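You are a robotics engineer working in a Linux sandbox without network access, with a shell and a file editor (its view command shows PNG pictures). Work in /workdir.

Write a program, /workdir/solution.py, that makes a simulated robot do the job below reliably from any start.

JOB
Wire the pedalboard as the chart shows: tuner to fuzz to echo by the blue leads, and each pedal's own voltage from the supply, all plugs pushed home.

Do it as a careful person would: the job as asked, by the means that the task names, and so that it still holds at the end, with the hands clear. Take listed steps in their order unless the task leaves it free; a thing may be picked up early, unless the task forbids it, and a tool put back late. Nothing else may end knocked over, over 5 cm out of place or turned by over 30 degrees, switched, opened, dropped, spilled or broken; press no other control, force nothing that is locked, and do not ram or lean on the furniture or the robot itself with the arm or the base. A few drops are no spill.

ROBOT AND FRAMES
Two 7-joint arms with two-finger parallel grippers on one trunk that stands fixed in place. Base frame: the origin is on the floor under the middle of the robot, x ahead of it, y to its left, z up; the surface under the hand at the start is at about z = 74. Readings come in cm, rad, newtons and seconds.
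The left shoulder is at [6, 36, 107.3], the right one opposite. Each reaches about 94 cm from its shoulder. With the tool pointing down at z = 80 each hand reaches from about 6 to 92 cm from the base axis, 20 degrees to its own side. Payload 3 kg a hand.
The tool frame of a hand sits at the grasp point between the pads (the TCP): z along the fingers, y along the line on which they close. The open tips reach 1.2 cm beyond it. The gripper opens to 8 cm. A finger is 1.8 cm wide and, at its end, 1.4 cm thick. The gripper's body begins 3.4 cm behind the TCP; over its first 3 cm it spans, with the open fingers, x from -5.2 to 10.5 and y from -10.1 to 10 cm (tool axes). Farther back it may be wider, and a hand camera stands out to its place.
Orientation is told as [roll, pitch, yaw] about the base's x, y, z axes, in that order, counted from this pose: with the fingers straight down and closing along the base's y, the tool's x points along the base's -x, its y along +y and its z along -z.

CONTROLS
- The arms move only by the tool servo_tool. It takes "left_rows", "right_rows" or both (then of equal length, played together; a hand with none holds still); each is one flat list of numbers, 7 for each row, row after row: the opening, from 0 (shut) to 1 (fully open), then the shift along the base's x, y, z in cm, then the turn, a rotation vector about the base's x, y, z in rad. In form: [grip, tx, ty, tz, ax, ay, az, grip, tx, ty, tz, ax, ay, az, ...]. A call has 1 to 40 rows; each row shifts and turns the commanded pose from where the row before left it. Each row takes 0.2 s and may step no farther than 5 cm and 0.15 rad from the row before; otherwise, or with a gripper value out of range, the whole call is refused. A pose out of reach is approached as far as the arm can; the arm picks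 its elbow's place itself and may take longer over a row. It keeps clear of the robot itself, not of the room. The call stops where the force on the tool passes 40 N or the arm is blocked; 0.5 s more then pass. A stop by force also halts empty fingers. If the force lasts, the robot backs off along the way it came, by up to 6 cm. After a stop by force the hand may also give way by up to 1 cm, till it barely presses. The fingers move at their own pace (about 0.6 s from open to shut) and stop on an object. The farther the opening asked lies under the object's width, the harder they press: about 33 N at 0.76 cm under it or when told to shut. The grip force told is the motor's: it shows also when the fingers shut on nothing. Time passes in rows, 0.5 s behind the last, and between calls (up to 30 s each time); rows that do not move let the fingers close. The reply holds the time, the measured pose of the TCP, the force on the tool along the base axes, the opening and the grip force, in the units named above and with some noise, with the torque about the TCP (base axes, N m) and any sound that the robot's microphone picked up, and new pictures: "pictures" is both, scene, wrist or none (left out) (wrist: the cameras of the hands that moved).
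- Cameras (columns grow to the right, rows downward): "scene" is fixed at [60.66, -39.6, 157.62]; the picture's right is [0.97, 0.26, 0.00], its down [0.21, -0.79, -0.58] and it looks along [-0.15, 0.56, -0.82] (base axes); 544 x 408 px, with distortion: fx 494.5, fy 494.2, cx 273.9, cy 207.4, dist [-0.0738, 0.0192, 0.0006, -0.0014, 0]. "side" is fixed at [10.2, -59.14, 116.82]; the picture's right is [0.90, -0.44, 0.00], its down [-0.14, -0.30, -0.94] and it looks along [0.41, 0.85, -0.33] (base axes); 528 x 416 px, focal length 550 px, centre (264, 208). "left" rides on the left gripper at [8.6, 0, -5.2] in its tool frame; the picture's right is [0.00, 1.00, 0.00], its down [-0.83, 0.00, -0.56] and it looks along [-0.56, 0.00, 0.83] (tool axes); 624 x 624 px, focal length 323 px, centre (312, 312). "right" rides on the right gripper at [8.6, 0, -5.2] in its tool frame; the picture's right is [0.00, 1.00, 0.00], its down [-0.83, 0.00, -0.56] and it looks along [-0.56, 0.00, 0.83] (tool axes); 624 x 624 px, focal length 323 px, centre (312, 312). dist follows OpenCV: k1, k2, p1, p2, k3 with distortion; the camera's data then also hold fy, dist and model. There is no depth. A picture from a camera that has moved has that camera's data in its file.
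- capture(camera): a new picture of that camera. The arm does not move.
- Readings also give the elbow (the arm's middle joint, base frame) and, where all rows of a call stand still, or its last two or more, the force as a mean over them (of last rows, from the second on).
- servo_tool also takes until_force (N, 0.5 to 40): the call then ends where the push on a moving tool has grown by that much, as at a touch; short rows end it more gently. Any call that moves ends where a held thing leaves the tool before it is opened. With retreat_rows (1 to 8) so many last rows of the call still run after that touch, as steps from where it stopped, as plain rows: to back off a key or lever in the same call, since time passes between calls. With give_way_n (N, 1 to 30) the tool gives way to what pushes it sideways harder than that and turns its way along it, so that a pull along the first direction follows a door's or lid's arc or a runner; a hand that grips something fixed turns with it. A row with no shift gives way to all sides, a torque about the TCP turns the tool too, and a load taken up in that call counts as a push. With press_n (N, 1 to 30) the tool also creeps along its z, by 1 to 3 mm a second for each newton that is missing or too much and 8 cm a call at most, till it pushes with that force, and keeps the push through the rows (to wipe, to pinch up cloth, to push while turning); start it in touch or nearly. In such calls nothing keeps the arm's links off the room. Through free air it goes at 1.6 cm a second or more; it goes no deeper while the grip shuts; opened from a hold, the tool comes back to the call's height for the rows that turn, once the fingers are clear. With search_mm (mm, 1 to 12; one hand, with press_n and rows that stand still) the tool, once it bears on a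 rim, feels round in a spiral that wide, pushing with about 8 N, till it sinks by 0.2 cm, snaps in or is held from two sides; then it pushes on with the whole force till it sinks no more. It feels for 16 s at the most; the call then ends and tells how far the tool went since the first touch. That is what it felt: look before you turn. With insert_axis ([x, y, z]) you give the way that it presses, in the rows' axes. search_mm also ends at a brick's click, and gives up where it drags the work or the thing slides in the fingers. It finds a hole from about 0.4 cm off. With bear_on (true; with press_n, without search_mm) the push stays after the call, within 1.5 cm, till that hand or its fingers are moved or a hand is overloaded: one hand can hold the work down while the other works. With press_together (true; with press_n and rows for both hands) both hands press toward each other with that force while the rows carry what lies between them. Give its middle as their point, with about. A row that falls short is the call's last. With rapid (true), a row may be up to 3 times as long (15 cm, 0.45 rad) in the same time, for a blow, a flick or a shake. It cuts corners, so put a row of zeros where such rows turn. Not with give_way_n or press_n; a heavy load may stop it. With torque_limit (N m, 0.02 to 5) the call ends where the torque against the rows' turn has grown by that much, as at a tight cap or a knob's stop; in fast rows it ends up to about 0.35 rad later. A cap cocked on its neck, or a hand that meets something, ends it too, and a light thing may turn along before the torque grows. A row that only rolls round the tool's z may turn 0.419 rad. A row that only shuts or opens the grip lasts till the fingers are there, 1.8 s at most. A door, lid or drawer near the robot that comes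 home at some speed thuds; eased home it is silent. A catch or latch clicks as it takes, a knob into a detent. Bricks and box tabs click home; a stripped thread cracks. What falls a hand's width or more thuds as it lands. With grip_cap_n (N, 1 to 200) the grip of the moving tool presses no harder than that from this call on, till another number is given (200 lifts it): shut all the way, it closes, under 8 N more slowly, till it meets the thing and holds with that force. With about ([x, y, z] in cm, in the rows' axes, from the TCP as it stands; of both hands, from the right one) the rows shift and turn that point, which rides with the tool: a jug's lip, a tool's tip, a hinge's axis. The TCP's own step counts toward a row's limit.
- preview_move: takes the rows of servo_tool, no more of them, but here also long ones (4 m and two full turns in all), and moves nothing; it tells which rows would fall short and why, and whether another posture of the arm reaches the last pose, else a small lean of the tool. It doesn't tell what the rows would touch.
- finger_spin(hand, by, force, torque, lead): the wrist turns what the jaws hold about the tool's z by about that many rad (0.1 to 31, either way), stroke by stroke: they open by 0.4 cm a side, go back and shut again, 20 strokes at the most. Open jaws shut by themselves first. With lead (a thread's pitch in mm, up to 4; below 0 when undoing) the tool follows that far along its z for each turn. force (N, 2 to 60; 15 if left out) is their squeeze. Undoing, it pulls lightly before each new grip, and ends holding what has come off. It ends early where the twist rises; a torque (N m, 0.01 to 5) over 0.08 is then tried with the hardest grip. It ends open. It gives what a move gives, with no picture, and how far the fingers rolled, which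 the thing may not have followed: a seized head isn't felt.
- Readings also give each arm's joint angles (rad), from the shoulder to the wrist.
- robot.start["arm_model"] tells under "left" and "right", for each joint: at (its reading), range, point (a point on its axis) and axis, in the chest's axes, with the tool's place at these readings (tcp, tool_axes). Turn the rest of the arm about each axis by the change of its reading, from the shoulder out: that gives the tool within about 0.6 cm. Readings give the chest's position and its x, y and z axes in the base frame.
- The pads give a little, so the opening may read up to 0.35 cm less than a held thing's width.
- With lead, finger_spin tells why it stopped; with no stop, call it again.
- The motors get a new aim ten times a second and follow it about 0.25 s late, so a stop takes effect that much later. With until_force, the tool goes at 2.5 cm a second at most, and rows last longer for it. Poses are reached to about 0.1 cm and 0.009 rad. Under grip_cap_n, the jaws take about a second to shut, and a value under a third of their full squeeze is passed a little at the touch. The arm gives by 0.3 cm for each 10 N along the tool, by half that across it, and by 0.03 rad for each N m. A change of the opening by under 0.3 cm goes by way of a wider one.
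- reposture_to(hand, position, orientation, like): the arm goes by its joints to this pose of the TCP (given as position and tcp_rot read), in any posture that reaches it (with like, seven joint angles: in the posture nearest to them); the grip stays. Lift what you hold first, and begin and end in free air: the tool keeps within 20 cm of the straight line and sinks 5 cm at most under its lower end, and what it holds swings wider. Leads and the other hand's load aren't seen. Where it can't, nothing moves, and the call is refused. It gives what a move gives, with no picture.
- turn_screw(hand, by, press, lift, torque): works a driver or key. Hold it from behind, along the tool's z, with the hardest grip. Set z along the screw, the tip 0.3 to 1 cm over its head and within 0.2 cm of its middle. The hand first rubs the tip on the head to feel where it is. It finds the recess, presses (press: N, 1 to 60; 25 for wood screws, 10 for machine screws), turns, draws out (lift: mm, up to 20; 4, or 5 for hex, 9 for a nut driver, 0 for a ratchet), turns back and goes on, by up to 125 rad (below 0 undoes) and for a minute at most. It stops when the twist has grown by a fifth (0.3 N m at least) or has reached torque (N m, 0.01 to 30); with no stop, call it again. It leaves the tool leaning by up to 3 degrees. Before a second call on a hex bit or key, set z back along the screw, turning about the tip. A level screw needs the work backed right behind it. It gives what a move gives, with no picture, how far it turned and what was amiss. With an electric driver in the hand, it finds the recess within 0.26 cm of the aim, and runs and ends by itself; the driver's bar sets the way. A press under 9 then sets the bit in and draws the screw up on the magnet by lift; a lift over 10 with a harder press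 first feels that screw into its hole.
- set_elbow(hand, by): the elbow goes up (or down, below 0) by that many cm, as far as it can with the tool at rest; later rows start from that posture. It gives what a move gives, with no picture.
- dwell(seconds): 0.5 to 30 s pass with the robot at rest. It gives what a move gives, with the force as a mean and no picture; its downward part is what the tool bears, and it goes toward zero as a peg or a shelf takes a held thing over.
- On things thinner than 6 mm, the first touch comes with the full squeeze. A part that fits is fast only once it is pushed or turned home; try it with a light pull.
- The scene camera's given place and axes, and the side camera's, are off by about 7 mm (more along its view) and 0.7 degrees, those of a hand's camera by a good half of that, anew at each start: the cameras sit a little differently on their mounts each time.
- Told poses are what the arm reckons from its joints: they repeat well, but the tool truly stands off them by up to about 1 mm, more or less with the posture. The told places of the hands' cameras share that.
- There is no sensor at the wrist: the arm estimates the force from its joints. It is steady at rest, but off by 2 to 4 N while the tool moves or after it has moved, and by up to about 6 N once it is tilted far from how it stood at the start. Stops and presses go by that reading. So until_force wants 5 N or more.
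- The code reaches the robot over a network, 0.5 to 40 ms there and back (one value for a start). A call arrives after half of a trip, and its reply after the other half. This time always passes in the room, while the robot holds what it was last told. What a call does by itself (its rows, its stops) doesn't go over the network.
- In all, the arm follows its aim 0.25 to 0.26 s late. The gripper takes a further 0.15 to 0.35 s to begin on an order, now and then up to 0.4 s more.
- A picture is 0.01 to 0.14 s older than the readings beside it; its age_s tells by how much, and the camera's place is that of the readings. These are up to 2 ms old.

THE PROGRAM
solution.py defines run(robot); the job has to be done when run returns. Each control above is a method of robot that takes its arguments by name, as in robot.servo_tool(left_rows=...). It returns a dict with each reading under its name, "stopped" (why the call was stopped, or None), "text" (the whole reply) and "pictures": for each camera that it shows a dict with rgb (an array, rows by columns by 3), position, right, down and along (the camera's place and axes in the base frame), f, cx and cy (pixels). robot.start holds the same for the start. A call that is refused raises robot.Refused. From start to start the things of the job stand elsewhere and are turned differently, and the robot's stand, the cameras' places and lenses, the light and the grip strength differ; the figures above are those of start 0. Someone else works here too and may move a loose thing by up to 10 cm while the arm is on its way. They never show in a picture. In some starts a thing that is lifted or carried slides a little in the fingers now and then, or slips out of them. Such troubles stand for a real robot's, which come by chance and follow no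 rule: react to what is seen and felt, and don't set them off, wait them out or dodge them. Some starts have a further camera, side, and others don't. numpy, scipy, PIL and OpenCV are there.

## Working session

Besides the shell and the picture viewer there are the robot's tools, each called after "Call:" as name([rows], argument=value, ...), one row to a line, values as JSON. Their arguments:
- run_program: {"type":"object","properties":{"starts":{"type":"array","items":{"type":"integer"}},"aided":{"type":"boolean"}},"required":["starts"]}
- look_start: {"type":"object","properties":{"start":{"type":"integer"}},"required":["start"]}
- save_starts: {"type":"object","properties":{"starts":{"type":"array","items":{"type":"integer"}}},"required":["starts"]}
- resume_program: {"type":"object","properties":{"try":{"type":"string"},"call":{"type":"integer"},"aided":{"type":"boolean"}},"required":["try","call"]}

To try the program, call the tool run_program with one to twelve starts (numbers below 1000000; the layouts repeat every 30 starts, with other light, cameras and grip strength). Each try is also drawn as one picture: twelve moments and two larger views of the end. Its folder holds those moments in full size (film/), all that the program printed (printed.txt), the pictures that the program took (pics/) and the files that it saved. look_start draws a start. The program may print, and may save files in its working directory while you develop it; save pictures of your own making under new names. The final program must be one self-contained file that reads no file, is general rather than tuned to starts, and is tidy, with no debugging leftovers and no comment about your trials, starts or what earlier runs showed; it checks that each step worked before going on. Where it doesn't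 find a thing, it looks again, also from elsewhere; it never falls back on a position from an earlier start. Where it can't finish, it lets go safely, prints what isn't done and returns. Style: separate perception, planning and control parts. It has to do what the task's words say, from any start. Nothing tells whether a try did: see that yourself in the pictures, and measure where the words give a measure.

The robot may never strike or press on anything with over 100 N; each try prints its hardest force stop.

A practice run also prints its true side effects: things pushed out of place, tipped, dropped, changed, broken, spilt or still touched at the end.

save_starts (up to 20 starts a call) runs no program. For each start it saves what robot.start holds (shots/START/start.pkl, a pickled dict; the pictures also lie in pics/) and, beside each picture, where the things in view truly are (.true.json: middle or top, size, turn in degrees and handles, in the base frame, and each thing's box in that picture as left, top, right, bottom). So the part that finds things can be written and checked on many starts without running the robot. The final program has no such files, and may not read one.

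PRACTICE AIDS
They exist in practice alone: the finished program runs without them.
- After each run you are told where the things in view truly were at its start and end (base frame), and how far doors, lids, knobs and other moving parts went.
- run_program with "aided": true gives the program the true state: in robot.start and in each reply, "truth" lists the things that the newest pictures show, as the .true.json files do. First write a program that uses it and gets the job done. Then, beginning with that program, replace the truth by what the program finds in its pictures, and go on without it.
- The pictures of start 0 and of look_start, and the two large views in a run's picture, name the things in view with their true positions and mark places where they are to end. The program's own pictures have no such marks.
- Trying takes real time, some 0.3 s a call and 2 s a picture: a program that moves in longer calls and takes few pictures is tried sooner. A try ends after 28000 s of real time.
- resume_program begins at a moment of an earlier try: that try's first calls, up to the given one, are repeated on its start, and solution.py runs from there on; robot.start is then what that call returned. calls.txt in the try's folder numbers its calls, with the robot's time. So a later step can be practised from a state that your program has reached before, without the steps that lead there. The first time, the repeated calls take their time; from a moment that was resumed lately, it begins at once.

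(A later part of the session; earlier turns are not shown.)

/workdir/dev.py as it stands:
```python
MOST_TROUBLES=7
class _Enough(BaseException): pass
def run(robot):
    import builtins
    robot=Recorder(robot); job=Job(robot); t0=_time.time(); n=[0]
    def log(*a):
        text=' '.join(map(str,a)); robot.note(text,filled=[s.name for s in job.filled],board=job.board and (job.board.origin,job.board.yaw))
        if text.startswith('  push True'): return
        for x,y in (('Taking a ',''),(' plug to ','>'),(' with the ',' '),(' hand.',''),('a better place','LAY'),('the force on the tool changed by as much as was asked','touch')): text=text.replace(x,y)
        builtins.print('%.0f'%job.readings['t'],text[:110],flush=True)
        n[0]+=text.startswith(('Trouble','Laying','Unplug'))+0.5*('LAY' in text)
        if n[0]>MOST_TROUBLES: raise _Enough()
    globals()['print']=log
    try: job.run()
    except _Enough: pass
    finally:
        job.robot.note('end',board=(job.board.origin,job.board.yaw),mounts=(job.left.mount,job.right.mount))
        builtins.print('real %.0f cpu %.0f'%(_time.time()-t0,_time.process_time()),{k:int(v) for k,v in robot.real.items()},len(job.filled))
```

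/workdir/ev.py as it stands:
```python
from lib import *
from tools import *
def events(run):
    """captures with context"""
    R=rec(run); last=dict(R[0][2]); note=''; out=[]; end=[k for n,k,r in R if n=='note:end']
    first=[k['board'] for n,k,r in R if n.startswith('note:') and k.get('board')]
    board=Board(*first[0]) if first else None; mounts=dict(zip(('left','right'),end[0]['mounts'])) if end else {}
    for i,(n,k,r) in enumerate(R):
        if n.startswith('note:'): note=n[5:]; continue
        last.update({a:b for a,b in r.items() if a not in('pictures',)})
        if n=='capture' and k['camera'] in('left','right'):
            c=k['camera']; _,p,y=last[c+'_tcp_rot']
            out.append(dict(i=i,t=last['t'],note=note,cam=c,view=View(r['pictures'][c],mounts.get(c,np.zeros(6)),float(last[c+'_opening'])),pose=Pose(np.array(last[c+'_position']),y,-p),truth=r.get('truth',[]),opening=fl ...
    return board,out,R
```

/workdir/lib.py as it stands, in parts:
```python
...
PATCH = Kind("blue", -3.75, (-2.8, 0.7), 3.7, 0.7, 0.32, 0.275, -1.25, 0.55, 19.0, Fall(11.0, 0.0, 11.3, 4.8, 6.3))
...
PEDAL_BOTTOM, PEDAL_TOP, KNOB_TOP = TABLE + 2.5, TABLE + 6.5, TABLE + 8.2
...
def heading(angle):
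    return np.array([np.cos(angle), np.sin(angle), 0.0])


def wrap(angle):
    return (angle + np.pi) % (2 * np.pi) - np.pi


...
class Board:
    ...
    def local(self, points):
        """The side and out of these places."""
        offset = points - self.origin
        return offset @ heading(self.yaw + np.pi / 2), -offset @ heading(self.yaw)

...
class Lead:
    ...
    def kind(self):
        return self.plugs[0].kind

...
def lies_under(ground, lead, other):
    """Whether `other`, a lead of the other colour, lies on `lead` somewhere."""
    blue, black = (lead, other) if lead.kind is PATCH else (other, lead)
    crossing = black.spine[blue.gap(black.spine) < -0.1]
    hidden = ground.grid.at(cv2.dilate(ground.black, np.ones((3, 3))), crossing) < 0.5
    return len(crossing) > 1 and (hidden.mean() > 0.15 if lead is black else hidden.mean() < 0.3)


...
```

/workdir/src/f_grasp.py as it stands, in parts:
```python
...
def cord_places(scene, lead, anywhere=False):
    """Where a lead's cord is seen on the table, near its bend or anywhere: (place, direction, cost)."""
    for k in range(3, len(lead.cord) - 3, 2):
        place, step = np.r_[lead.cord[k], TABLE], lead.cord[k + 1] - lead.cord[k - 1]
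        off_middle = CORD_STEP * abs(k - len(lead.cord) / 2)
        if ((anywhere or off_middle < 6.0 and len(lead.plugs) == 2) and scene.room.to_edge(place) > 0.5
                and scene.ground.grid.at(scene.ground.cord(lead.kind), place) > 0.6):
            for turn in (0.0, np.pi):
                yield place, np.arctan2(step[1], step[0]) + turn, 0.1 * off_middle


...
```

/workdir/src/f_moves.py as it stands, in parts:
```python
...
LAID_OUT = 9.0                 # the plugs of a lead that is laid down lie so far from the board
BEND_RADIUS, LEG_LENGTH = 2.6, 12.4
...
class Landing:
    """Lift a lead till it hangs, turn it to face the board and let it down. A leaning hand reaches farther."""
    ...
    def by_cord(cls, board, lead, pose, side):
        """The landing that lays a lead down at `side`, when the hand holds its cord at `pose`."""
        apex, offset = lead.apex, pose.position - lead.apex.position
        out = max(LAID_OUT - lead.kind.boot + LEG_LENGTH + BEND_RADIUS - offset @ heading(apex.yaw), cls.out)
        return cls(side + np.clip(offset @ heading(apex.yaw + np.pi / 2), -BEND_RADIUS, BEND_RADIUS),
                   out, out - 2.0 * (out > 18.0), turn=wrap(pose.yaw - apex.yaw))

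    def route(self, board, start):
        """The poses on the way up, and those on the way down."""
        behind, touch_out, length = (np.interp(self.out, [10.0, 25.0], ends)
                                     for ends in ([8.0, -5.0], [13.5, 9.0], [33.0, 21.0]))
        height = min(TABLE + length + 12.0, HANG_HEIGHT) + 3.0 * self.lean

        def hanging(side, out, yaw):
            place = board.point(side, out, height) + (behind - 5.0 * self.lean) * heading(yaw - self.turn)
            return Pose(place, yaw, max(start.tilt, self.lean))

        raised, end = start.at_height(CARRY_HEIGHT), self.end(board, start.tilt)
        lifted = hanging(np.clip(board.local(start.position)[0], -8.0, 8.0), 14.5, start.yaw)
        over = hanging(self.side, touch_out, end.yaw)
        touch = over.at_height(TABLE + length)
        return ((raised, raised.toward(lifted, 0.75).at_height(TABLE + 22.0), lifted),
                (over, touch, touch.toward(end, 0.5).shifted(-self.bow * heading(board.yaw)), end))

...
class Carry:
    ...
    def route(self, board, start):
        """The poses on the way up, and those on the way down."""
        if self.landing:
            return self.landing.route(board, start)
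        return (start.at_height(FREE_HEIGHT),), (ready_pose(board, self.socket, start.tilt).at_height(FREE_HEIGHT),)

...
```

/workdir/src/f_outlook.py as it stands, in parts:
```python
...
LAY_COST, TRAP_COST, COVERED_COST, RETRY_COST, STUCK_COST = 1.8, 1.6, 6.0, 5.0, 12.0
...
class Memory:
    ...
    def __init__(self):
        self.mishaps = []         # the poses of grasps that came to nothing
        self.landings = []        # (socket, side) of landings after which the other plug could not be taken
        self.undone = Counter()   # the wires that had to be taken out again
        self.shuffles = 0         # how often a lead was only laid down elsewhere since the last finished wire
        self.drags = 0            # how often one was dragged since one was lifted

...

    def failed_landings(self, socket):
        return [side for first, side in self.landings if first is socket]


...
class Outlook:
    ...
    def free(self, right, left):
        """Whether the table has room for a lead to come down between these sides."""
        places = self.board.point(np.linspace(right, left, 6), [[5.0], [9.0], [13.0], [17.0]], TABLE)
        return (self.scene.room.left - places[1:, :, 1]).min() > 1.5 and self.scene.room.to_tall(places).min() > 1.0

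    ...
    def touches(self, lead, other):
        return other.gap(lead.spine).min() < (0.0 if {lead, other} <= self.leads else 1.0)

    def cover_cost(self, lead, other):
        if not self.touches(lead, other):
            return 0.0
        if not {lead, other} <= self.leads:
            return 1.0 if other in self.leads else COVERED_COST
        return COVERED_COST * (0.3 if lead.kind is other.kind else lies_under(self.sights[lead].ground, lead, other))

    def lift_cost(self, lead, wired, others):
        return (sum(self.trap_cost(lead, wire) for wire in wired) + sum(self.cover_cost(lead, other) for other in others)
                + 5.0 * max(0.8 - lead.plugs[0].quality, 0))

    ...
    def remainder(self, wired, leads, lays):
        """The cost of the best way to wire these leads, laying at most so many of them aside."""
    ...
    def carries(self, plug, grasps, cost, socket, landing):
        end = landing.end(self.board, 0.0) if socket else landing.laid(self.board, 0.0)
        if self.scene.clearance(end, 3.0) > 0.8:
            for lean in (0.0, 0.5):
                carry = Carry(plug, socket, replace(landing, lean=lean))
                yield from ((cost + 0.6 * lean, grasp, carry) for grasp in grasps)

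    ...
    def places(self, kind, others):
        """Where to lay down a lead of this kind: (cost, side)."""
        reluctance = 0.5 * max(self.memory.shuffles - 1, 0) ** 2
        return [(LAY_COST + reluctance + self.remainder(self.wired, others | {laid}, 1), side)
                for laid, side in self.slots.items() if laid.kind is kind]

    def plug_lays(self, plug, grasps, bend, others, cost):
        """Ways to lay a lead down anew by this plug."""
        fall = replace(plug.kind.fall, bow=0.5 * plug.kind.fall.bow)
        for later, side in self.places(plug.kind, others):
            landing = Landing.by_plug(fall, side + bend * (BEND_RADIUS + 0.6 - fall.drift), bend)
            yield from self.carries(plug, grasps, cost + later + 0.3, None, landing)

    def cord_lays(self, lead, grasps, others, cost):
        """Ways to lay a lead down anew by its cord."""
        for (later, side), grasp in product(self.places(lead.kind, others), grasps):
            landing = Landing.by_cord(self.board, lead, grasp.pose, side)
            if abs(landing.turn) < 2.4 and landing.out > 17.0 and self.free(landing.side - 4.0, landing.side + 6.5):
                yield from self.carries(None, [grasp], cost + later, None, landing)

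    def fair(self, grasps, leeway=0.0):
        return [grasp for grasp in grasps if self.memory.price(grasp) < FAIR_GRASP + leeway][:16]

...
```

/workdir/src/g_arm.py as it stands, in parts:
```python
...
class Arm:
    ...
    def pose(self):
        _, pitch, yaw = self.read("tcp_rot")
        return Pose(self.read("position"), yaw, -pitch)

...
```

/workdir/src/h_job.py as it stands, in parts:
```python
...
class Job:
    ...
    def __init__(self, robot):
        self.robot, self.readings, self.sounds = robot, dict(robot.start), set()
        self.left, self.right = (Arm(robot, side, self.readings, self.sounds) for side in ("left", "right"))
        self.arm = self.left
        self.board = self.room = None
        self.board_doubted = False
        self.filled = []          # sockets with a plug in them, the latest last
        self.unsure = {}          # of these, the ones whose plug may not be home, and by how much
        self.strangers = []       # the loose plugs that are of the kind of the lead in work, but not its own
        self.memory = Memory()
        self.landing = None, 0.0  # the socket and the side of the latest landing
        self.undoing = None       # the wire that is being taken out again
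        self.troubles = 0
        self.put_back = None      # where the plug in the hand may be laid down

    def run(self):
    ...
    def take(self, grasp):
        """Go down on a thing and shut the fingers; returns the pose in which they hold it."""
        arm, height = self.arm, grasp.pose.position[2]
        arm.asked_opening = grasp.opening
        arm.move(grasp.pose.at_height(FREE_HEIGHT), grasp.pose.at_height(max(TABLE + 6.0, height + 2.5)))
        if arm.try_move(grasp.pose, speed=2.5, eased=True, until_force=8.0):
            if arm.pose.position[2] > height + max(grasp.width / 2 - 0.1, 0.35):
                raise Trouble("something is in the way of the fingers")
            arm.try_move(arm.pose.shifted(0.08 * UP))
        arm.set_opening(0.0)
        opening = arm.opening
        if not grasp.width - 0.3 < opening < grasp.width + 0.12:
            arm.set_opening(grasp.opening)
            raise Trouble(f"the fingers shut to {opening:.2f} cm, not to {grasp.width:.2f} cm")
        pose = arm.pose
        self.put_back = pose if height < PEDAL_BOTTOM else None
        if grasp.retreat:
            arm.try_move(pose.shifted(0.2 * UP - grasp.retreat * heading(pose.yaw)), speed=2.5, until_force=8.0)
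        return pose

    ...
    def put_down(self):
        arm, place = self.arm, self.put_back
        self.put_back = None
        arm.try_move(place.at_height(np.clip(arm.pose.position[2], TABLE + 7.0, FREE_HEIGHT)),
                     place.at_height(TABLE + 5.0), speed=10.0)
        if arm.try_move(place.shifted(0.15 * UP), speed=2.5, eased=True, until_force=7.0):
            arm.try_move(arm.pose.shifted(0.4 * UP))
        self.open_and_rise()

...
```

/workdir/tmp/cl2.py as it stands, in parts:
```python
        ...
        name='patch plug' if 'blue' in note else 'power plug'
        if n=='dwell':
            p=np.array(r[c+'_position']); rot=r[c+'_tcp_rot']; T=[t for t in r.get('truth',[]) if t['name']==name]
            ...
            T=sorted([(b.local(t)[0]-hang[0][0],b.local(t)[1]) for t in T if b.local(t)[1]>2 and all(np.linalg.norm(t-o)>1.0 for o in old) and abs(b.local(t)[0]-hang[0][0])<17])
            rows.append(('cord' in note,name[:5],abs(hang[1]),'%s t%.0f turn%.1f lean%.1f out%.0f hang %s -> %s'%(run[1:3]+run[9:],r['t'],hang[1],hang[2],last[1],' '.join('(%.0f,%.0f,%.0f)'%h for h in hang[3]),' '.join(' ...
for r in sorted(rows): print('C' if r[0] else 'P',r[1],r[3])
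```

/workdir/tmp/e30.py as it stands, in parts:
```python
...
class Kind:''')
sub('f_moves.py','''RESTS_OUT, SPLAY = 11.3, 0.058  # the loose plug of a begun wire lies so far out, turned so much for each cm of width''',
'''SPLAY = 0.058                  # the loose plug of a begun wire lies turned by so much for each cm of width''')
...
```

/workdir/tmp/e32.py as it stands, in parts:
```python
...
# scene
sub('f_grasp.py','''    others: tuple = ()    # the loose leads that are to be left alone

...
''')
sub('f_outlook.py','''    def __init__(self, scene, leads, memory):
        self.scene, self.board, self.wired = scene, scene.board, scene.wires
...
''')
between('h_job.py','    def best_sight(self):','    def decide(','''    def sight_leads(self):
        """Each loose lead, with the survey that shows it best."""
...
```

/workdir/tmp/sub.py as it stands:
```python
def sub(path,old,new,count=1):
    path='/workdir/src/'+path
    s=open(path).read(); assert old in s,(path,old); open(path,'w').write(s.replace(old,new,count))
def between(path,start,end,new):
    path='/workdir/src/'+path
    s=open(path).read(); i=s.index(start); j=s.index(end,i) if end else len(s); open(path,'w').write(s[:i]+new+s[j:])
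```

```bash
cd /workdir && sed -i "s/run\[9:\],r\['t'\]/run[9:],tt/; s/        if n=='dwell':/        tt=r.get('t') or tt\n        if n=='dwell':/" tmp/cl2.py && python tmp/cl2.py
```

```text
P patch 276 t153 turn0.0 lean0.0 out10 hang (0,4,1) (2,15,31) -> (-1.5,9) (5.4,11)
P patch 2721 t348 turn-0.0 lean-0.0 out10 hang (-0,5,1) (2,15,31) -> (-1.5,9) (5.5,11)
P patch 2711 t101 turn0.0 lean-0.0 out10 hang (-3,13,31) (0,4,1) -> (-5.8,9) (1.5,9)
P patch 2714 t349 turn0.0 lean-0.0 out10 hang (-0,4,1) (2,15,31) -> (-1.5,9) (5.7,11)
P patch 2714 t452 turn-0.0 lean0.0 out10 hang (-2,15,31) (-0,4,1) -> (-6.1,12) (1.5,9)
P patch 3026 t62 turn-0.0 lean0.0 out10 hang (0,4,1) (3,15,31) -> (-1.0,9) (7.1,10)
P patch 3112 t257 turn0.0 lean-0.0 out10 hang (-2,15,32) (-0,4,1) -> (-7.3,11) (1.5,9)
P patch 276 t595 turn0.0 lean0.0 out10 hang (0,4,1) (2,15,31) -> (-1.5,9) (5.2,12)
P patch 3019 t455 turn0.0 lean-0.0 out10 hang (-2,14,30) (0,4,1) -> (-3.6,10) (1.2,8)
P power 2716 t258 turn-0.0 lean0.0 out10 hang (-1,12,32) (-0,5,1) -> (-4.7,9) (-1.9,13)
P power 309 t71 turn0.0 lean-0.0 out10 hang (-0,5,1) (0,12,33) -> (-4.7,10) (1.3,12)
P power 2714 t65 turn0.0 lean0.1 out10 hang (0,5,1) (0,12,33) -> (-0.2,12) (4.9,10)
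P power 3118 t106 turn-0.0 lean0.0 out10 hang (-0,12,33) (-0,5,1) -> (-1.0,12) (4.9,10)
P power 2714 t600 turn-0.0 lean-0.0 out10 hang (-0,13,33) (-0,5,1) -> (0.2,12) (4.1,11)
P power 2714 t717 turn-0.0 lean-0.0 out10 hang (-1,12,32) (-0,5,1) -> (-4.5,10) (-1.9,10)
P power 300 t114 turn0.0 lean0.0 out10 hang (-1,13,34) (0,5,1) -> (-1.7,12) (4.7,10)
P power 2716 t208 turn-0.0 lean-0.0 out10 hang (-0,5,1) (1,13,32) -> (-5.0,11) (3.6,18)
P power 3026 t473 turn0.0 lean-0.0 out10 hang (-0,5,1) (1,13,33) -> (-3.9,10) (0.9,14)
P power 2721 t294 turn-0.0 lean0.0 out10 hang (-1,14,32) (0,6,1) -> (-4.7,11) (-0.5,15)
P power 278 t78 turn-0.0 lean0.0 out10 hang (-0,13,33) (-0,5,1) -> (-1.1,12) (4.7,10)
P power 3014 t72 turn-0.0 lean0.0 out10 hang (-0,5,1) (0,12,33) -> (-0.3,13) (5.0,10)
P power 3025 t64 turn0.0 lean-0.0 out10 hang (-1,13,33) (-0,5,1) -> (-1.2,13) (4.8,10)
C patch 3026 t111 turn1.1 lean0.0 out27 hang (-2,15,19) (4,12,17) -> (-4.3,10) (7.0,11)
C patch 3019 t104 turn1.3 lean0.0 out28 hang (-4,14,18) (3,12,18) -> (-7.0,12) (2.8,10)
C patch 300 t65 turn1.4 lean-0.0 out28 hang (-3,12,18) (4,11,18) -> (-4.2,11) (4.2,10)
C patch 3112 t163 turn1.5 lean0.5 out28 hang (-0,17,19) (6,16,17) -> (-2.5,11) (7.4,11)
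C patch 2711 t59 turn1.5 lean0.1 out28 hang (-4,14,18) (3,14,20) -> (-7.6,12) (1.6,9)
C patch 2716 t62 turn1.5 lean0.0 out28 hang (-3,12,19) (4,12,18) -> (-4.6,10) (4.6,10)
C patch 2714 t399 turn-1.6 lean-0.0 out28 hang (-3,15,18) (3,14,19) -> (-6.2,11) (5.2,10)
C patch 2714 t299 turn-1.7 lean0.0 out28 hang (-3,15,19) (4,14,18) -> (-5.6,11) (5.2,10)
C patch 3118 t62 turn1.9 lean0.0 out28 hang (-3,12,18) (3,13,19) -> (-3.8,10) (2.1,8) (5.3,11)
C patch 3019 t60 turn-2.0 lean-0.0 out27 hang (-2,16,19) (5,12,17) -> (-2.9,11) (7.3,11)
C patch 278 t123 turn2.1 lean0.0 out27 hang (-5,11,17) (2,15,20) -> (-8.5,12) (2.7,11)
C patch 3117 t89 turn-2.4 lean-0.0 out27 hang (-1,16,20) (4,10,16) -> (-9.7,31)
C power 300 t244 turn0.1 lean-0.0 out24 hang (-0,8,14) (0,16,21) -> (-2.0,11) (-0.1,9)
C power 3026 t242 turn0.9 lean0.0 out25 hang (-1,15,20) (4,11,15) -> (2.1,10) (6.9,11)
C power 3025 t249 turn-1.1 lean0.0 out25 hang (-4,12,16) (2,15,19) -> (-4.7,10) (3.0,12)
C power 2714 t657 turn1.2 lean0.0 out26 hang (-3,15,19) (4,13,16) -> (-2.2,29) (-1.2,19)
C power 3019 t306 turn-1.3 lean0.0 out26 hang (-3,13,18) (3,15,18) -> (-4.8,9) (4.9,11)
C power 3019 t249 turn1.4 lean-0.0 out26 hang (-2,14,19) (4,13,17) -> (-0.8,10) (6.5,11)
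C power 3118 t146 turn-1.4 lean0.0 out26 hang (-4,13,18) (4,15,18) -> (-3.1,9) (5.6,11)
C power 2714 t776 turn-1.4 lean0.0 out26 hang (-4,13,16) (3,15,18) -> (-7.4,12) (2.5,9)
C power 2714 t179 turn1.5 lean0.0 out26 hang (-4,14,17) (4,14,18) -> (-6.4,11) (4.0,9)
C power 2714 t833 turn-1.7 lean0.0 out26 hang (-4,14,18) (4,13,17) -> (-0.8,12) (4.3,10)
C power 3118 t523 turn1.8 lean0.0 out26 hang (-4,13,17) (1,14,19) -> (-6.6,11) (-1.7,11)
C power 2714 t143 turn-1.8 lean0.0 out26 hang (-3,15,18) (4,13,17) -> (-4.1,11) (4.7,10)
C power 3117 t136 turn1.9 lean0.0 out26 hang (-4,13,18) (3,15,18) -> (-2.6,9) (5.1,11)
C power 3113 t64 turn-1.9 lean0.3 out26 hang (-1,14,20) (4,13,17) -> (3.1,10) (5.5,10)
C power 276 t379 turn-2.1 lean0.5 out19 hang (-3,14,30) (5,11,6) -> (-2.3,4) (6.7,15)
C power 2714 t105 turn-2.2 lean0.0 out25 hang (-2,15,20) (4,11,15) -> (-0.6,9) (5.7,10)
C power 3014 t178 turn-2.3 lean0.0 out26 hang (-2,15,19) (3,11,16) -> (-2.6,10) (3.2,9)
```

```bash
cd /workdir && cat > tmp/e34.py <<'EOF'
from sub import *
between('f_moves.py','''        """The landing that lays a lead down at `side`''','    def route(','''        """The landing that lays a lead down at `side`, when the hand holds its cord at `pose`.

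        Held off the middle of its bend, the lead spreads toward its shorter leg.
        """
        apex, turn = lead.apex, wrap(pose.yaw - lead.apex.yaw)
        ahead = (pose.position - apex.position) @ heading(apex.yaw)
        out = LAID_OUT - lead.kind.boot + LEG_LENGTH + BEND_RADIUS - ahead
        return cls(side - 2.3 * np.sin(2 * turn), out, out - 2.0, turn=turn)

''')
between('f_outlook.py','''        for (later, side), grasp in product(self.places(lead.kind, others), grasps):''','    def fair(','''        spread = lead.kind.fall.spread
        for (later, side), grasp in product(self.places(lead.kind, others), grasps):
            landing = Landing.by_cord(self.board, lead, grasp.pose, side)
            askew = abs(abs(landing.turn) - np.pi / 2) * (1.0 if lead.kind is PATCH else 0.7)
            if askew < 0.7 and landing.out > 21.0 and self.free(side - spread, side + spread + 1.5 + 3.0 * askew):
                yield from self.carries(None, [grasp], cost + later + 2.0 * askew ** 2, None, landing)

''')
sub('f_grasp.py','off_middle < 6.0','off_middle < 4.0')
sub('f_outlook.py','''        self.undone = Counter() ''','''        self.laid = []            # (kind, side) of the leads that were laid down, the latest last
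        self.undone = Counter() ''')
sub('f_outlook.py','''    def failed_landings(self''','''    def layer(self, lead, board):
        """The later a lead was laid down, the higher its layer; zero for one that lies as it was found."""
        side, _ = board.local(np.mean([plug.middle for plug in lead.plugs], 0))
        facing = np.mean([np.cos(plug.yaw - board.yaw) for plug in lead.plugs]) > 0.7
        return max((k for k, (kind, where) in enumerate(self.laid, 1)
                    if kind is lead.kind and facing and abs(side - where) < 6.5), default=0)

    def failed_landings(self''')
between('f_outlook.py','    def cover_cost(','    def lift_cost(','''    def cover_cost(self, lead, other):
        """The cost of lifting a lead that touches another, and may bring it along."""
        if not self.touches(lead, other):
            return 0.0
        mine, its = (self.memory.layer(each, self.board) if each in self.leads else np.inf for each in (lead, other))
        if mine != its or mine == np.inf:
            return 0.5 if mine > its else COVERED_COST
        return COVERED_COST * (0.3 if lead.kind is other.kind else lies_under(self.sights[lead].ground, lead, other))

''')
between('f_outlook.py','        return [(LAY_COST + reluctance','    def plug_lays(','''        return [(LAY_COST + reluctance + self.remainder(self.wired, others | {laid}, 1)
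                 + sum((1.0 + (other.kind is kind)) * self.touches(laid, other) for other in others), side)
                for laid, side in self.slots.items() if laid.kind is kind]

''')
sub('h_job.py','''        self.put_back = None      # where the plug in the hand may be laid down
''','''        self.held = None          # the kind of lead that was last taken
        self.put_back = None      # where it may be laid down, while it is in the hand
''')
sub('h_job.py','''        arm, place = self.arm, self.put_back
        self.put_back = None
''','''        arm, place = self.arm, self.put_back
        self.put_back = None
        self.memory.laid.append((self.held, self.board.local(place.position)[0]))
''')
sub('h_job.py','''        self.put_back = pose if height < PEDAL_BOTTOM else None
''','''        self.held, self.put_back = grasp.kind, pose if height < PEDAL_BOTTOM else None
''')
EOF
PYTHONPATH=tmp:$PYTHONPATH python tmp/e34.py && grep -n "Grasp(\|stances(\|grasps_at(" src/*.py
```

```text
src/f_grasp.py:132:def stances(scene, place, direction, radius, slants=SLANTS):
src/f_grasp.py:145:                yield Grasp(pose, opening, 2 * radius, 1.3 * slant ** 2 + 2.5 * tilt + 0.6 * max(1.2 - clearance, 0))
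src/f_grasp.py:153:def grasps_at(scene, place, direction, radius, own=None, slants=SLANTS):
src/f_grasp.py:168:    return [grasp for stance in stances(scene, place, direction, radius, slants)
src/f_grasp.py:191:                      for grasp in grasps_at(scene, plug.point(kind.hold + shift), plug.yaw, kind.radius, plug))
src/f_grasp.py:208:                      for grasp in grasps_at(scene, place, direction, lead.kind.cord_radius,
src/f_grasp.py:216:    return Grasp(pose, 2 * kind.radius + 0.9, 2 * kind.radius, 3.0 * tilt)
src/f_outlook.py:116:        grasps = stances(self.scene, plug.point(plug.kind.hold - 0.3), plug.yaw, plug.kind.radius)
src/f_outlook.py:121:                  for grasp in stances(self.scene, place, direction, lead.kind.cord_radius, SLANTS[[0, 3, 4]])]
```

```bash
cd /workdir && cat > tmp/e35.py <<'EOF'
from sub import *
sub('h_job.py','''        self.held = None          # the kind of lead that was last taken
        self.put_back = None      # where it may be laid down, while it is in the hand
''','''        self.put_back = None      # where the lead in the hand may be laid down
''')
sub('h_job.py','append((self.held, self.board.local(place.position)[0]))','append(self.board.local(place.position)[0])')
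sub('h_job.py','self.held, self.put_back = grasp.kind, pose if','self.put_back = pose if')
sub('f_outlook.py','# (kind, side) of the leads that were laid down, the latest last','# the sides at which leads were laid down, the latest last')
between('f_outlook.py','        return max((k for k, (kind, where)','    def failed_landings','''        near = [(abs(side - where) - 0.5 * k, k) for k, where in enumerate(self.laid, 1) if abs(side - where) < 6.5]
        return min(near)[1] if near and facing else 0

''')
EOF
PYTHONPATH=tmp:$PYTHONPATH python tmp/e35.py && python build.py dev.py && python t13.py 0 1 2 3 4 5 7 8 11 16 19 20 25 26 29 031_start17:19 031_start17:45 031_start18:18 | cut -c1-170
```

```text
0 u2u2a2a2 L20 R-25 l 5.9 CORD0.6 -6,10 c1.3>LAY land -22 7s | lay(8,12)>20[0.0 0.0] B+1(13,17)[0.0 0.0 0.1] C+1(18,9)[0.0 0.0 0.1] D-1(-14,12)[0.0 0.3 0.1] A+1(-26,9)[0.
1 u2a2u2a2 L20 R-27 l 10.1 CORD0.4 -9,16 c0.7>LAY land -23 7s | lay(U4,4)>-14[2.8 0.0] C-1(9,10)[1.4 0.0 0.5] B-1(-11,9)[0.0 0.0 0.3] D-1(-19,9)[0.0 0.0 0.1] A+1(16,18)[0
2 a2u2u2a2 L24 R-22 l 4.8 blue -16,9 c0.3>echo in land -5 7s | C+1(-11,20)[0.0 2.2 0.5] D-1(25,12)[0.0 0.0 0.1] A+1(23,18)[0.0 0.0 0.1]
3 a2u2a2u2? L21 R-26 l 9.9 blue 11,16 c0.0>fuzz in land 18 7s | lay(5,12)>21[0.0 1.8] lay(U-8,18)>2[0.1 0.0] B+1(-1,9)[0.0 0.0 0.1] C+1(-20,20)[0.0 1.6 0.6] D-1(24,9)[0.7
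4 u2a2a2u2 L20 R-28 l 8.2 CORD0.4 -7,13 c0.6>LAY land 10 7s | C-1(-18,13)[0.0 0.0 0.5] B-1(-28,3)[0.6 0.0 0.3] D-1(12,9)[0.1 0.6 0.1] A+1(19,11)[0.0 0.4 0.3]
5 a2u2u2a2 L24 R-22 l 9.4 black 22,10 c0.5>LAY land -20 8s | A+1(17,15)[1.6 0.0 1.3] lay(U5,6)>22[0.1 0.0] C-1(-9,12)[0.0 0.0 0.5] B-1(24,9)[0.0 0.0 0.3] D-1(-20,9)[0.2 0
7 a2a2u2u2 L23 R-24 l 5.8 CORD0.4 -0,8 c0.7>LAY land 20 11s | A-1(11,21)[0.0 0.0 1.3] B+1(-25,11)[0.2 0.0 0.1] C+1(-24,23)[0.0 0.0 0.6] D-1(22,9)[0.0 0.1 0.1]
8 a2u2u2a2 L16 R-30 l 5.9 CORD0.6 1,8 c0.5>LAY land -28 11s | lay(-20,14)>-18[0.0 0.0] C-1(4,14)[0.0 0.0 0.5] B-1(15,20)[0.0 0.0 0.3] D-1(-16,9)[0.1 0.0 0.1] A+1(-30,9)[0
11 a2u2u2a2 L22 R-24 l 8.2 CORD0.6 -3,6 c0.7>LAY land -18 7s | lay(20,15)>20[0.0 0.0] C-1(10,8)[1.0 0.0 0.5] B-1(-15,9)[0.0 0.5 0.6] D-1(-24,13)[0.0 0.0 0.1] A+1(18,9)[0.
16 a2u2u2a1? L26 R-20 l 10.6 CORD0.6 -0,8 c0.2>LAY land -14 7s | A-1(12,19)[0.0 0.0 2.6] lay(-4,19)>2[0.0 1.6] C-1(5,9)[0.0 0.0 0.5] B-1(-11,9)[0.0 0.0 0.3] D-1(29,10)[0.
19 a2a2u2u2 L27 R-20 l 10.9 blue 15,14 c0.2>tuner out land 7 7s | lay(U2,6)>-14[0.1 0.0] C-1(-4,14)[0.0 1.6 0.5] B-1(-11,9)[0.0 0.0 0.3] D-1(24,7)[0.2 2.3 0.1]
20 a2u2a2u2 L22 R-25 l 7.3 CORD0.4 -8,16 c0.4>LAY land -23 7s | lay(U5,11)>-16[0.2 0.0] C-1(18,9)[1.7 0.0 0.5] B-1(-13,9)[0.0 0.0 0.3] D-1(-21,9)[0.4 0.0 0.1] A+1(21,13)[
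25 a2a2u2u2 L21 R-25 r 8.3 CORD0.6 1,7 c0.5>LAY land -21 7s | lay(16,13)>14[0.0 0.0] B+1(6,15)[0.0 0.3 0.3] C+1(11,9)[0.0 0.0 0.1] A+1(-22,9)[0.2 0.5 0.5] D-1(-17,16)[0.0
26 u2u2a2a2 L28 R-19 l 9.6 blue 23,15 c0.0>LAY land 23 7s | lay(U1,9)>-17[0.1 0.0] C-1(-8,16)[0.7 1.8 0.5] B-1(-14,9)[0.2 0.0 0.3] D-1(16,10)[0.2 1.8 0.1] A+1(22,9)[0.0 0
29 a2a2u2u2 L22 R-25 l 8.3 CORD0.4 0,6 c1.2>LAY land 21 8s | A-1(11,16)[0.0 1.8 1.3] B+1(-19,13)[0.3 0.0 0.1] C+1(-24,22)[0.0 0.6 0.6] D-1(22,9)[0.0 0.4 0.1]
031_start17:19 u2a2a2u2 L24 R-22 l 6.5 DRAG -15,6 c2.8 y0.4 by 9,8 8s | 
031_start17:45 u2a2a2u2 L24 R-22 l 19.6 blue 16,16 c0.6>LAY land 20 10s | B+1(-7,18)[1.9 0.0 0.5] lay(U-4,2)>10[2.2 1.7] D-1(-15,14)[0.2 2.0 0.5] C+1(8,9)[0.0 0.0 0.1] A+
031_start18:18 u2u2a2a2 L24 R-23 l 11.5 black -19,13 c0.4>fuzz 9 V land -5 7s | lay(-19,8)>-20[2.0 1.6] B-1(23,16)[0.0 0.0 0.3] D-1(14,10)[0.8 3.2 0.5] A+1(-23,9)[0.3 0.0
```

Call:
run_program(starts=[20,23,24,27,28,29], aided=true)

```text
start 20: the program ran to its end; ended at 559 s after 254 calls; force stops 0; side effects: pb power3 is still touched; picture: runs/032_start20/film.png
truly, at the start (base frame, cm): blue patch lead middle [44.1, 29.5, 74.3]; patch plug middle [44.3, 41.0, 74.7], turned -12.0 degrees; patch plug middle [48.4, 40.2, 74.7], turned -12.0 degrees; blue patch lead middle [52.6, 18.1, 74.5]; patch plug middle [56.5, 7.3, 74.7], turned -169.0 degrees; patch plug middle [53.3, 6.8, 74.7], turned -166.0 degrees; black power lead middle [55.3, 27.8, 74.3]; power plug middle [52.5, 37.9, 74.5], turned 4.0 degrees; power plug middle [56.7, 38.2, 74.5], turned 4.0 degrees; black power lead middle [45.9, 4.9, 74.3]; power plug middle [46.7, -5.6, 74.5], turned 173.0 degrees; power plug middle [42.6,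 -5.1, 74.5], turned 173.0 degrees; rectifier valve middle [64.2, -13.4, 79.4], turned -65.0 degrees; wiring chart middle [85.2, 5.8, 87.7], turned -89.0 degrees; power valve middle [70.0, -13.4, 78.7], turned -50.0 degrees; small valve middle [58.4, -13.4, 78.2], turned -30.0 degrees
truly, at the end (base frame, cm): blue patch lead middle [49.9, 32.8, 76.1]; patch plug middle [61.0, 35.9, 77.8], turned -88.0 degrees; patch plug middle [61.1, 30.7, 77.8], turned -88.0 degrees; blue patch lead middle [51.0, 15.6, 76.1]; patch plug middle [61.4, 23.5, 77.8], turned -88.0 degrees; patch plug middle [61.8, 8.3, 77.8], turned -89.0 degrees; black power lead middle [51.2, 20.1, 75.8]; power plug middle [60.6, 27.0, 77.8], turned -88.0 degrees; power plug middle [61.0, 13.9, 77.8], turned -88.0 degrees; black power lead middle [40.5, 37.0, 74.3]; power plug middle [49.4, 32.4, 74.6], turned -103.0 degrees; power plug middle [50.9, 36.8, 74.6], turned -78.0 degrees; pedalboard middle [68.2, 20.5, 77.9], turned -88.0 degrees; door lever middle [28.9, 60.1, 102.1], turned to -0.0 degrees (shut 0.0, open 40.0); amplifier chassis middle [62.0, -40.0, 79.9], turned -90.0 degrees
truly, parts that move: door lever turns from 0 (shut) to 40 (open) degrees: -0 at the start, -0 to -0 on the way, -0 at the end
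21 black cord to LAY left
70 blue cord to LAY left
115 black>fuzz 9 V left
163 black>supply 9 V left
194 blue>fuzz out left
248 blue>echo in left
267   hold [-1.7  -0.07  0.43  0.12  0.5 ]
285 blue>fuzz in left
342 blue>tuner out left
378 black>LAY left
432 black>LAY left
491 black>LAY left
496 Trouble: the plug is not where it was seen
506 black>LAY left
509 Trouble: the plug is not where it was seen
519 black>LAY left
534 Trouble: the fingers shut to 0.39 cm, not to 1.05 cm
547 Dragging a black lead into the open left
559 Trouble: the fingers shut to 0.00 cm, not to 0.38 cm
real 1133 cpu 55 {'servo_tool': 936, 'capture': 72, 'reposture_to': 11, 'dwell': 57} 6

start 23: the program ran to its end; ended at 430 s after 193 calls; force stops 0; side effects: none; picture: runs/032_start23/film.png
truly, at the start (base frame, cm): blue patch lead middle [51.7, 14.6, 74.4]; patch plug middle [51.1, 26.2, 74.7], turned -8.0 degrees; patch plug middle [55.4, 25.5, 74.7], turned -8.0 degrees; blue patch lead middle [64.6, 9.5, 74.3]; patch plug middle [61.7, -1.6, 74.7], turned 156.0 degrees; patch plug middle [57.9, 0.2, 74.7], turned 154.0 degrees; black power lead middle [54.8, 24.4, 74.3]; power plug middle [54.8, 34.9, 74.5], turned -11.0 degrees; power plug middle [58.9, 34.0, 74.5], turned -12.0 degrees; black power lead middle [66.5, -0.5, 74.3]; power plug middle [65.7, -10.9, 74.5], turned 164.0 degrees; power plug middle [61.6, -9.7, 74.5], turned 164.0 degrees; door lever middle [33.9, 55.1, 102.1], turned to -0.0 degrees (shut 0.0, open 40.0); fuse middle [57.5, -18.4, 76.0], turned -90.0 degrees; small valve middle [63.4, -18.4, 78.2], turned -30.0 degrees; pilot bulb middle [57.5, -23.6, 76.5], turned -90.0 degrees
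truly, at the end (base frame, cm): blue patch lead middle [57.9, 12.7, 76.0]; patch plug middle [68.5, 20.3, 77.8], turned -90.0 degrees; patch plug middle [68.4, 5.2, 77.8], turned -91.0 degrees; blue patch lead middle [57.4, 30.1, 76.0]; patch plug middle [68.5, 32.7, 77.8], turned -90.0 degrees; patch plug middle [68.6, 27.5, 77.8], turned -90.0 degrees; black power lead middle [58.2, 17.2, 76.0]; power plug middle [67.9, 23.9, 77.8], turned -90.0 degrees; power plug middle [67.8, 10.8, 77.8], turned -91.0 degrees; black power lead middle [58.1, 8.5, 76.1]; power plug middle [67.8, 14.7, 77.9], turned -90.0 degrees; power plug middle [67.8, 1.5, 77.8], turned -90.0 degrees; door middle [5.0, 55.1, 99.9], turned to 0.0 degrees (shut 0.0, open 100.0)
truly, parts that move: door lever turns from 0 (shut) to 40 (open) degrees: -0 at the start, -0 to -0 on the way, -0 at the end; door turns from 0 (shut) to 100 (open) degrees: 0 at the start, 0 to 0 on the way, 0 at the end
21 blue>LAY left
67 blue>echo in left
118 blue>fuzz out left
146 black>supply 9 V left
202 black>fuzz 9 V left
232 blue>fuzz in left
289 blue>tuner out left
322 black>supply 18 V left
380 black>echo 18 V left
422   seats [-0.2  -0.32 -0.26 -0.27 -0.16 -0.08 -0.11  0.04]
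430 The pedalboard is wired.
real 958 cpu 41 {'servo_tool': 798, 'capture': 63, 'dwell': 39, 'reposture_to': 7} 8

start 24: the program ran to its end; ended at 527 s after 239 calls; force stops 0; side effects: none; picture: runs/032_start24/film.png
truly, at the start (base frame, cm): blue patch lead middle [57.1, 15.7, 74.6]; patch plug middle [53.6, 26.6, 74.7], turned 8.0 degrees; patch plug middle [57.7, 27.3, 74.7], turned 7.0 degrees; blue patch lead middle [66.9, 1.4, 74.3]; patch plug middle [66.3, -10.1, 74.7], turned 167.0 degrees; patch plug middle [62.2, -9.1, 74.7], turned 167.0 degrees; black power lead middle [65.6, 25.8, 74.3]; power plug middle [61.8, 35.5, 74.5], turned 10.0 degrees; power plug middle [65.9, 36.2, 74.5], turned 10.0 degrees; black power lead middle [58.2, 9.7, 74.3]; power plug middle [57.3, -0.7, 74.5], turned 164.0 degrees; power plug middle [53.3, 0.5, 74.5], turned 164.0 degrees; door lever middle [38.9, 55.1, 102.1], turned to -0.0 degrees (shut 0.0, open 40.0); fuse middle [62.5, -18.4, 76.0], turned -90.0 degrees; pilot bulb middle [62.5, -23.6, 76.5], turned -90.0 degrees; small valve middle [68.4, -18.4, 78.2], turned -30.0 degrees
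truly, at the end (base frame, cm): blue patch lead middle [49.8, -6.3, 74.3]; patch plug middle [61.7, -4.4, 74.7], turned -94.0 degrees; patch plug middle [60.1, -12.5, 74.7], turned -107.0 degrees; blue patch lead middle [47.7, -9.0, 73.4]; patch plug middle [59.5, -5.8, 74.7], turned -86.0 degrees; patch plug middle [57.9, -14.8, 74.7], turned -100.0 degrees; black power lead middle [49.2, 22.3, 74.1]; power plug middle [58.8, 24.2, 74.6], turned -99.0 degrees; power plug middle [59.7, 21.7, 74.7], turned -78.0 degrees; black power lead middle [45.6, 30.1, 73.4]; power plug middle [55.4, 36.0, 74.6], turned -69.0 degrees; power plug middle [54.5, 25.7, 74.6], turned -106.0 degrees; fuse middle [62.5, -18.4, 76.0], turned -90.0 degrees; small valve middle [68.4, -18.4, 78.2], turned -30.0 degrees; pedalboard middle [75.5, 11.8, 77.9], turned -90.0 degrees; rectifier valve middle [74.2, -18.4, 79.4], turned -65.0 degrees
truly, parts that move: door lever turns from 0 (shut) to 40 (open) degrees: -0 at the start, -0 to -0 on the way, -0 at the end; door turns from 0 (shut) to 100 (open) degrees: 0 at the start, 0 to 0 on the way, 0 at the end
20 blue>fuzz in left
72 blue>tuner out left
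89   hold [-1.47  0.07  0.52 -0.05  0.54]
104 Dragging a blue lead into the open left
128 Unplugging tuner out to make way for another lead.
149 Laying the lead in fuzz in again left
185 blue cord to LAY left
228 blue>LAY left
275 black cord to LAY left
322 black>supply 9 V left
367 black>fuzz 9 V left
400 Unplugging fuzz 9 V to make way for another lead.
422 Laying the lead in supply 9 V again left
462 black cord to LAY left
510 blue>echo in left
519 Trouble: there is no room for the fingers
527 black>LAY left
real 1073 cpu 99 {'servo_tool': 804, 'capture': 65, 'dwell': 78, 'reposture_to': 14} 0

start 27: the program ran to its end; ended at 429 s after 196 calls; force stops 0; side effects: none; picture: runs/032_start27/film.png
truly, at the start (base frame, cm): blue patch lead middle [45.2, 19.1, 74.3]; patch plug middle [44.1, 30.5, 74.7], turned -5.0 degrees; patch plug middle [48.3, 30.2, 74.7], turned -5.0 degrees; blue patch lead middle [58.9, 3.3, 74.3]; patch plug middle [57.7, -8.2, 74.7], turned 163.0 degrees; patch plug middle [53.7, -7.0, 74.7], turned 163.0 degrees; black power lead middle [53.5, 22.7, 74.3]; power plug middle [53.3, 33.1, 74.5], turned -10.0 degrees; power plug middle [57.5, 32.4, 74.5], turned -10.0 degrees; black power lead middle [49.7, -1.6, 74.3]; power plug middle [47.2, -11.8, 74.5], turned 155.0 degrees; power plug middle [43.4, -10.0, 74.5], turned 155.0 degrees; rectifier valve middle [64.2, -18.4, 79.4], turned -65.0 degrees; power valve middle [70.0, -18.4, 78.7], turned -50.0 degrees; door lever middle [28.9, 55.1, 102.1], turned to -0.0 degrees (shut 0.0, open 40.0); small valve middle [58.4, -18.4, 78.2], turned -30.0 degrees
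truly, at the end (base frame, cm): blue patch lead middle [50.0, 26.0, 76.1]; patch plug middle [61.1, 29.1, 77.8], turned -89.0 degrees; patch plug middle [61.2, 23.9, 77.8], turned -89.0 degrees; blue patch lead middle [50.9, 8.9, 76.0]; patch plug middle [61.4, 16.7, 77.8], turned -88.0 degrees; patch plug middle [61.7, 1.6, 77.8], turned -89.0 degrees; black power lead middle [51.2, 13.1, 76.0]; power plug middle [60.7, 20.3, 77.8], turned -89.0 degrees; power plug middle [61.0, 7.1, 77.8], turned -89.0 degrees; black power lead middle [51.4, 4.6, 76.0]; power plug middle [60.9, 11.1, 77.8], turned -88.0 degrees; power plug middle [61.2, -2.1, 77.8], turned -89.0 degrees; door lever middle [28.9, 55.1, 102.1], turned to -0.0 degrees (shut 0.0, open 40.0); pilot bulb middle [52.5, -23.6, 76.5], turned -90.0 degrees; amplifier chassis middle [62.0, -45.0, 79.9], turned -90.0 degrees; small valve middle [58.4, -23.6, 78.2], turned -70.0 degrees
truly, parts that move: door lever turns from 0 (shut) to 40 (open) degrees: -0 at the start, -0 to -0 on the way, -0 at the end
20 blue>echo in left
72 blue>fuzz out left
100 blue>fuzz in left
160 blue>tuner out left
194 black>supply 18 V left
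251 black>echo 18 V left
281 black cord to LAY left
332 black>supply 9 V left
385 black>fuzz 9 V left
421   seats [-0.01 -0.    0.03  0.05  0.11  0.11  0.1   0.15]
429 The pedalboard is wired.
real 893 cpu 33 {'servo_tool': 755, 'capture': 50, 'dwell': 39, 'reposture_to': 12} 8

start 28: the program ran to its end; ended at 425 s after 190 calls; force stops 0; side effects: none; picture: runs/032_start28/film.png
truly, at the start (base frame, cm): blue patch lead middle [47.5, 23.0, 74.3]; patch plug middle [49.9, 34.3, 74.7], turned -23.0 degrees; patch plug middle [53.8, 32.6, 74.7], turned -23.0 degrees; blue patch lead middle [64.8, 1.8, 74.3]; patch plug middle [62.2, -9.4, 74.7], turned 156.0 degrees; patch plug middle [58.4, -7.7, 74.7], turned 156.0 degrees; black power lead middle [62.2, 24.2, 74.3]; power plug middle [59.1, 34.2, 74.5], turned 6.0 degrees; power plug middle [63.2, 34.6, 74.5], turned 6.0 degrees; black power lead middle [52.3, 6.6, 74.3]; power plug middle [54.1, -3.7, 74.5], turned 178.0 degrees; power plug middle [49.9, -3.6, 74.5], turned 178.0 degrees; rectifier valve middle [69.2, -18.4, 79.4], turned -65.0 degrees; small valve middle [63.4, -18.4, 78.2], turned -30.0 degrees; door lever middle [33.9, 55.1, 102.1], turned to -0.0 degrees (shut 0.0, open 40.0); small valve middle [63.4, -23.6, 78.2], turned -70.0 degrees
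truly, at the end (base frame, cm): blue patch lead middle [55.5, 27.4, 76.0]; patch plug middle [66.5, 30.7, 77.8], turned -88.0 degrees; patch plug middle [66.7, 25.5, 77.8], turned -88.0 degrees; blue patch lead middle [56.7, 10.1, 76.0]; patch plug middle [67.0, 18.3, 77.8], turned -87.0 degrees; patch plug middle [67.6, 3.1, 77.8], turned -88.0 degrees; black power lead middle [56.8, 14.5, 76.0]; power plug middle [66.2, 21.8, 77.8], turned -88.0 degrees; power plug middle [66.8, 8.7, 77.8], turned -88.0 degrees; black power lead middle [57.2, 5.8, 76.0]; power plug middle [66.6, 12.6, 77.8], turned -87.0 degrees; power plug middle [67.1, -0.5, 77.8], turned -88.0 degrees; door lever middle [33.9, 55.1, 102.1], turned to -0.0 degrees (shut 0.0, open 40.0); door middle [5.0, 55.1, 99.9], turned to 0.0 degrees (shut 0.0, open 100.0)
truly, parts that move: door lever turns from 0 (shut) to 40 (open) degrees: -0 at the start, -0 to -0 on the way, -0 at the end; door turns from 0 (shut) to 100 (open) degrees: 0 at the start, 0 to 0 on the way, 0 at the end
19 black cord to LAY left
63 blue>echo in left
115 blue>fuzz out left
144 black>supply 18 V left
204 black>echo 18 V left
234 black>supply 9 V left
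289 black>fuzz 9 V left
321 blue>fuzz in left
377 blue>tuner out left
415   seats [ 0.03 -0.02  0.07 -0.    0.07  0.07  0.03  0.1 ]
424 The pedalboard is wired.
real 923 cpu 42 {'servo_tool': 765, 'capture': 53, 'dwell': 42, 'reposture_to': 8} 8

start 29: the program ran to its end; ended at 847 s after 348 calls; force stops 0; side effects: pb power3 a on the floor; pb power3 b on the floor; picture: runs/032_start29/film.png
truly, at the start (base frame, cm): blue patch lead middle [59.4, 18.5, 74.5]; patch plug middle [55.1, 29.3, 74.7], turned 12.0 degrees; patch plug middle [59.0, 29.8, 74.7], turned 12.0 degrees; blue patch lead middle [64.1, 12.2, 74.4]; patch plug middle [66.7, 0.9, 74.7], turned -178.0 degrees; patch plug middle [62.5, 0.8, 74.7], turned -179.0 degrees; black power lead middle [64.7, 27.0, 74.3]; power plug middle [63.0, 37.4, 74.5], turned -2.0 degrees; power plug middle [67.2, 37.2, 74.5], turned -2.0 degrees; black power lead middle [57.6, 4.3, 74.3]; power plug middle [57.9, -6.2, 74.5], turned 170.0 degrees; power plug middle [53.8, -5.5, 74.5], turned 170.0 degrees; door lever middle [38.9, 60.1, 102.1], turned to -0.0 degrees (shut 0.0, open 40.0); rectifier valve middle [74.2, -13.4, 79.4], turned -65.0 degrees; small valve middle [68.4, -13.4, 78.2], turned -30.0 degrees; small valve middle [68.4, -18.6, 78.2], turned -70.0 degrees
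truly, at the end (base frame, cm): blue patch lead middle [62.1, 14.9, 76.7]; patch plug middle [73.8, 9.0, 77.8], turned 98.0 degrees; patch plug middle [71.5, 24.0, 77.8], turned 99.0 degrees; blue patch lead middle [59.1, 32.1, 76.0]; patch plug middle [69.7, 36.3, 77.8], turned -81.0 degrees; patch plug middle [70.5, 31.1, 77.8], turned -81.0 degrees; black power lead middle [61.8, 19.7, 75.9]; power plug middle [70.4, 27.4, 77.8], turned -81.0 degrees; power plug middle [72.3, 14.4, 77.8], turned -82.0 degrees; black power lead middle [41.4, 34.8, 1.6]; power plug middle [42.5, 24.3, 0.6], turned 72.0 degrees; power plug middle [52.1, 36.5, 0.6], turned -125.0 degrees; small valve middle [68.4, -13.4, 78.2], turned -30.0 degrees; pedalboard middle [78.7, 21.8, 77.9], turned -81.0 degrees; rectifier valve middle [74.2, -13.4, 79.4], turned -65.0 degrees; fuse middle [62.5, -13.4, 76.0], turned -90.0 degrees
truly, parts that move: door lever turns from 0 (shut) to 40 (open) degrees: -0 at the start, -0 to -0 on the way, -0 at the end
19 blue>LAY left
69 black>fuzz 9 V left
118 black>supply 9 V left
151 blue>fuzz in left
210 blue>tuner out left
244 black cord to LAY left
304 blue cord to LAY left
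356 black>LAY left
416 blue>fuzz out left
470 blue>echo in left
504 black>LAY left
562 Unplugging tuner out to make way for another lead.
582 Laying the lead in fuzz in again left
632 black>LAY left
692 blue>LAY left
748 blue>fuzz in left
788   hold [-1.86 -0.08  0.63 -0.    0.62]
803 blue>tuner out left
840 Trouble: no loose lead is to be seen
847 Trouble: no loose lead is to be seen
real 1953 cpu 68 {'servo_tool': 1656, 'capture': 92, 'dwell': 111, 'reposture_to': 14} 6
```

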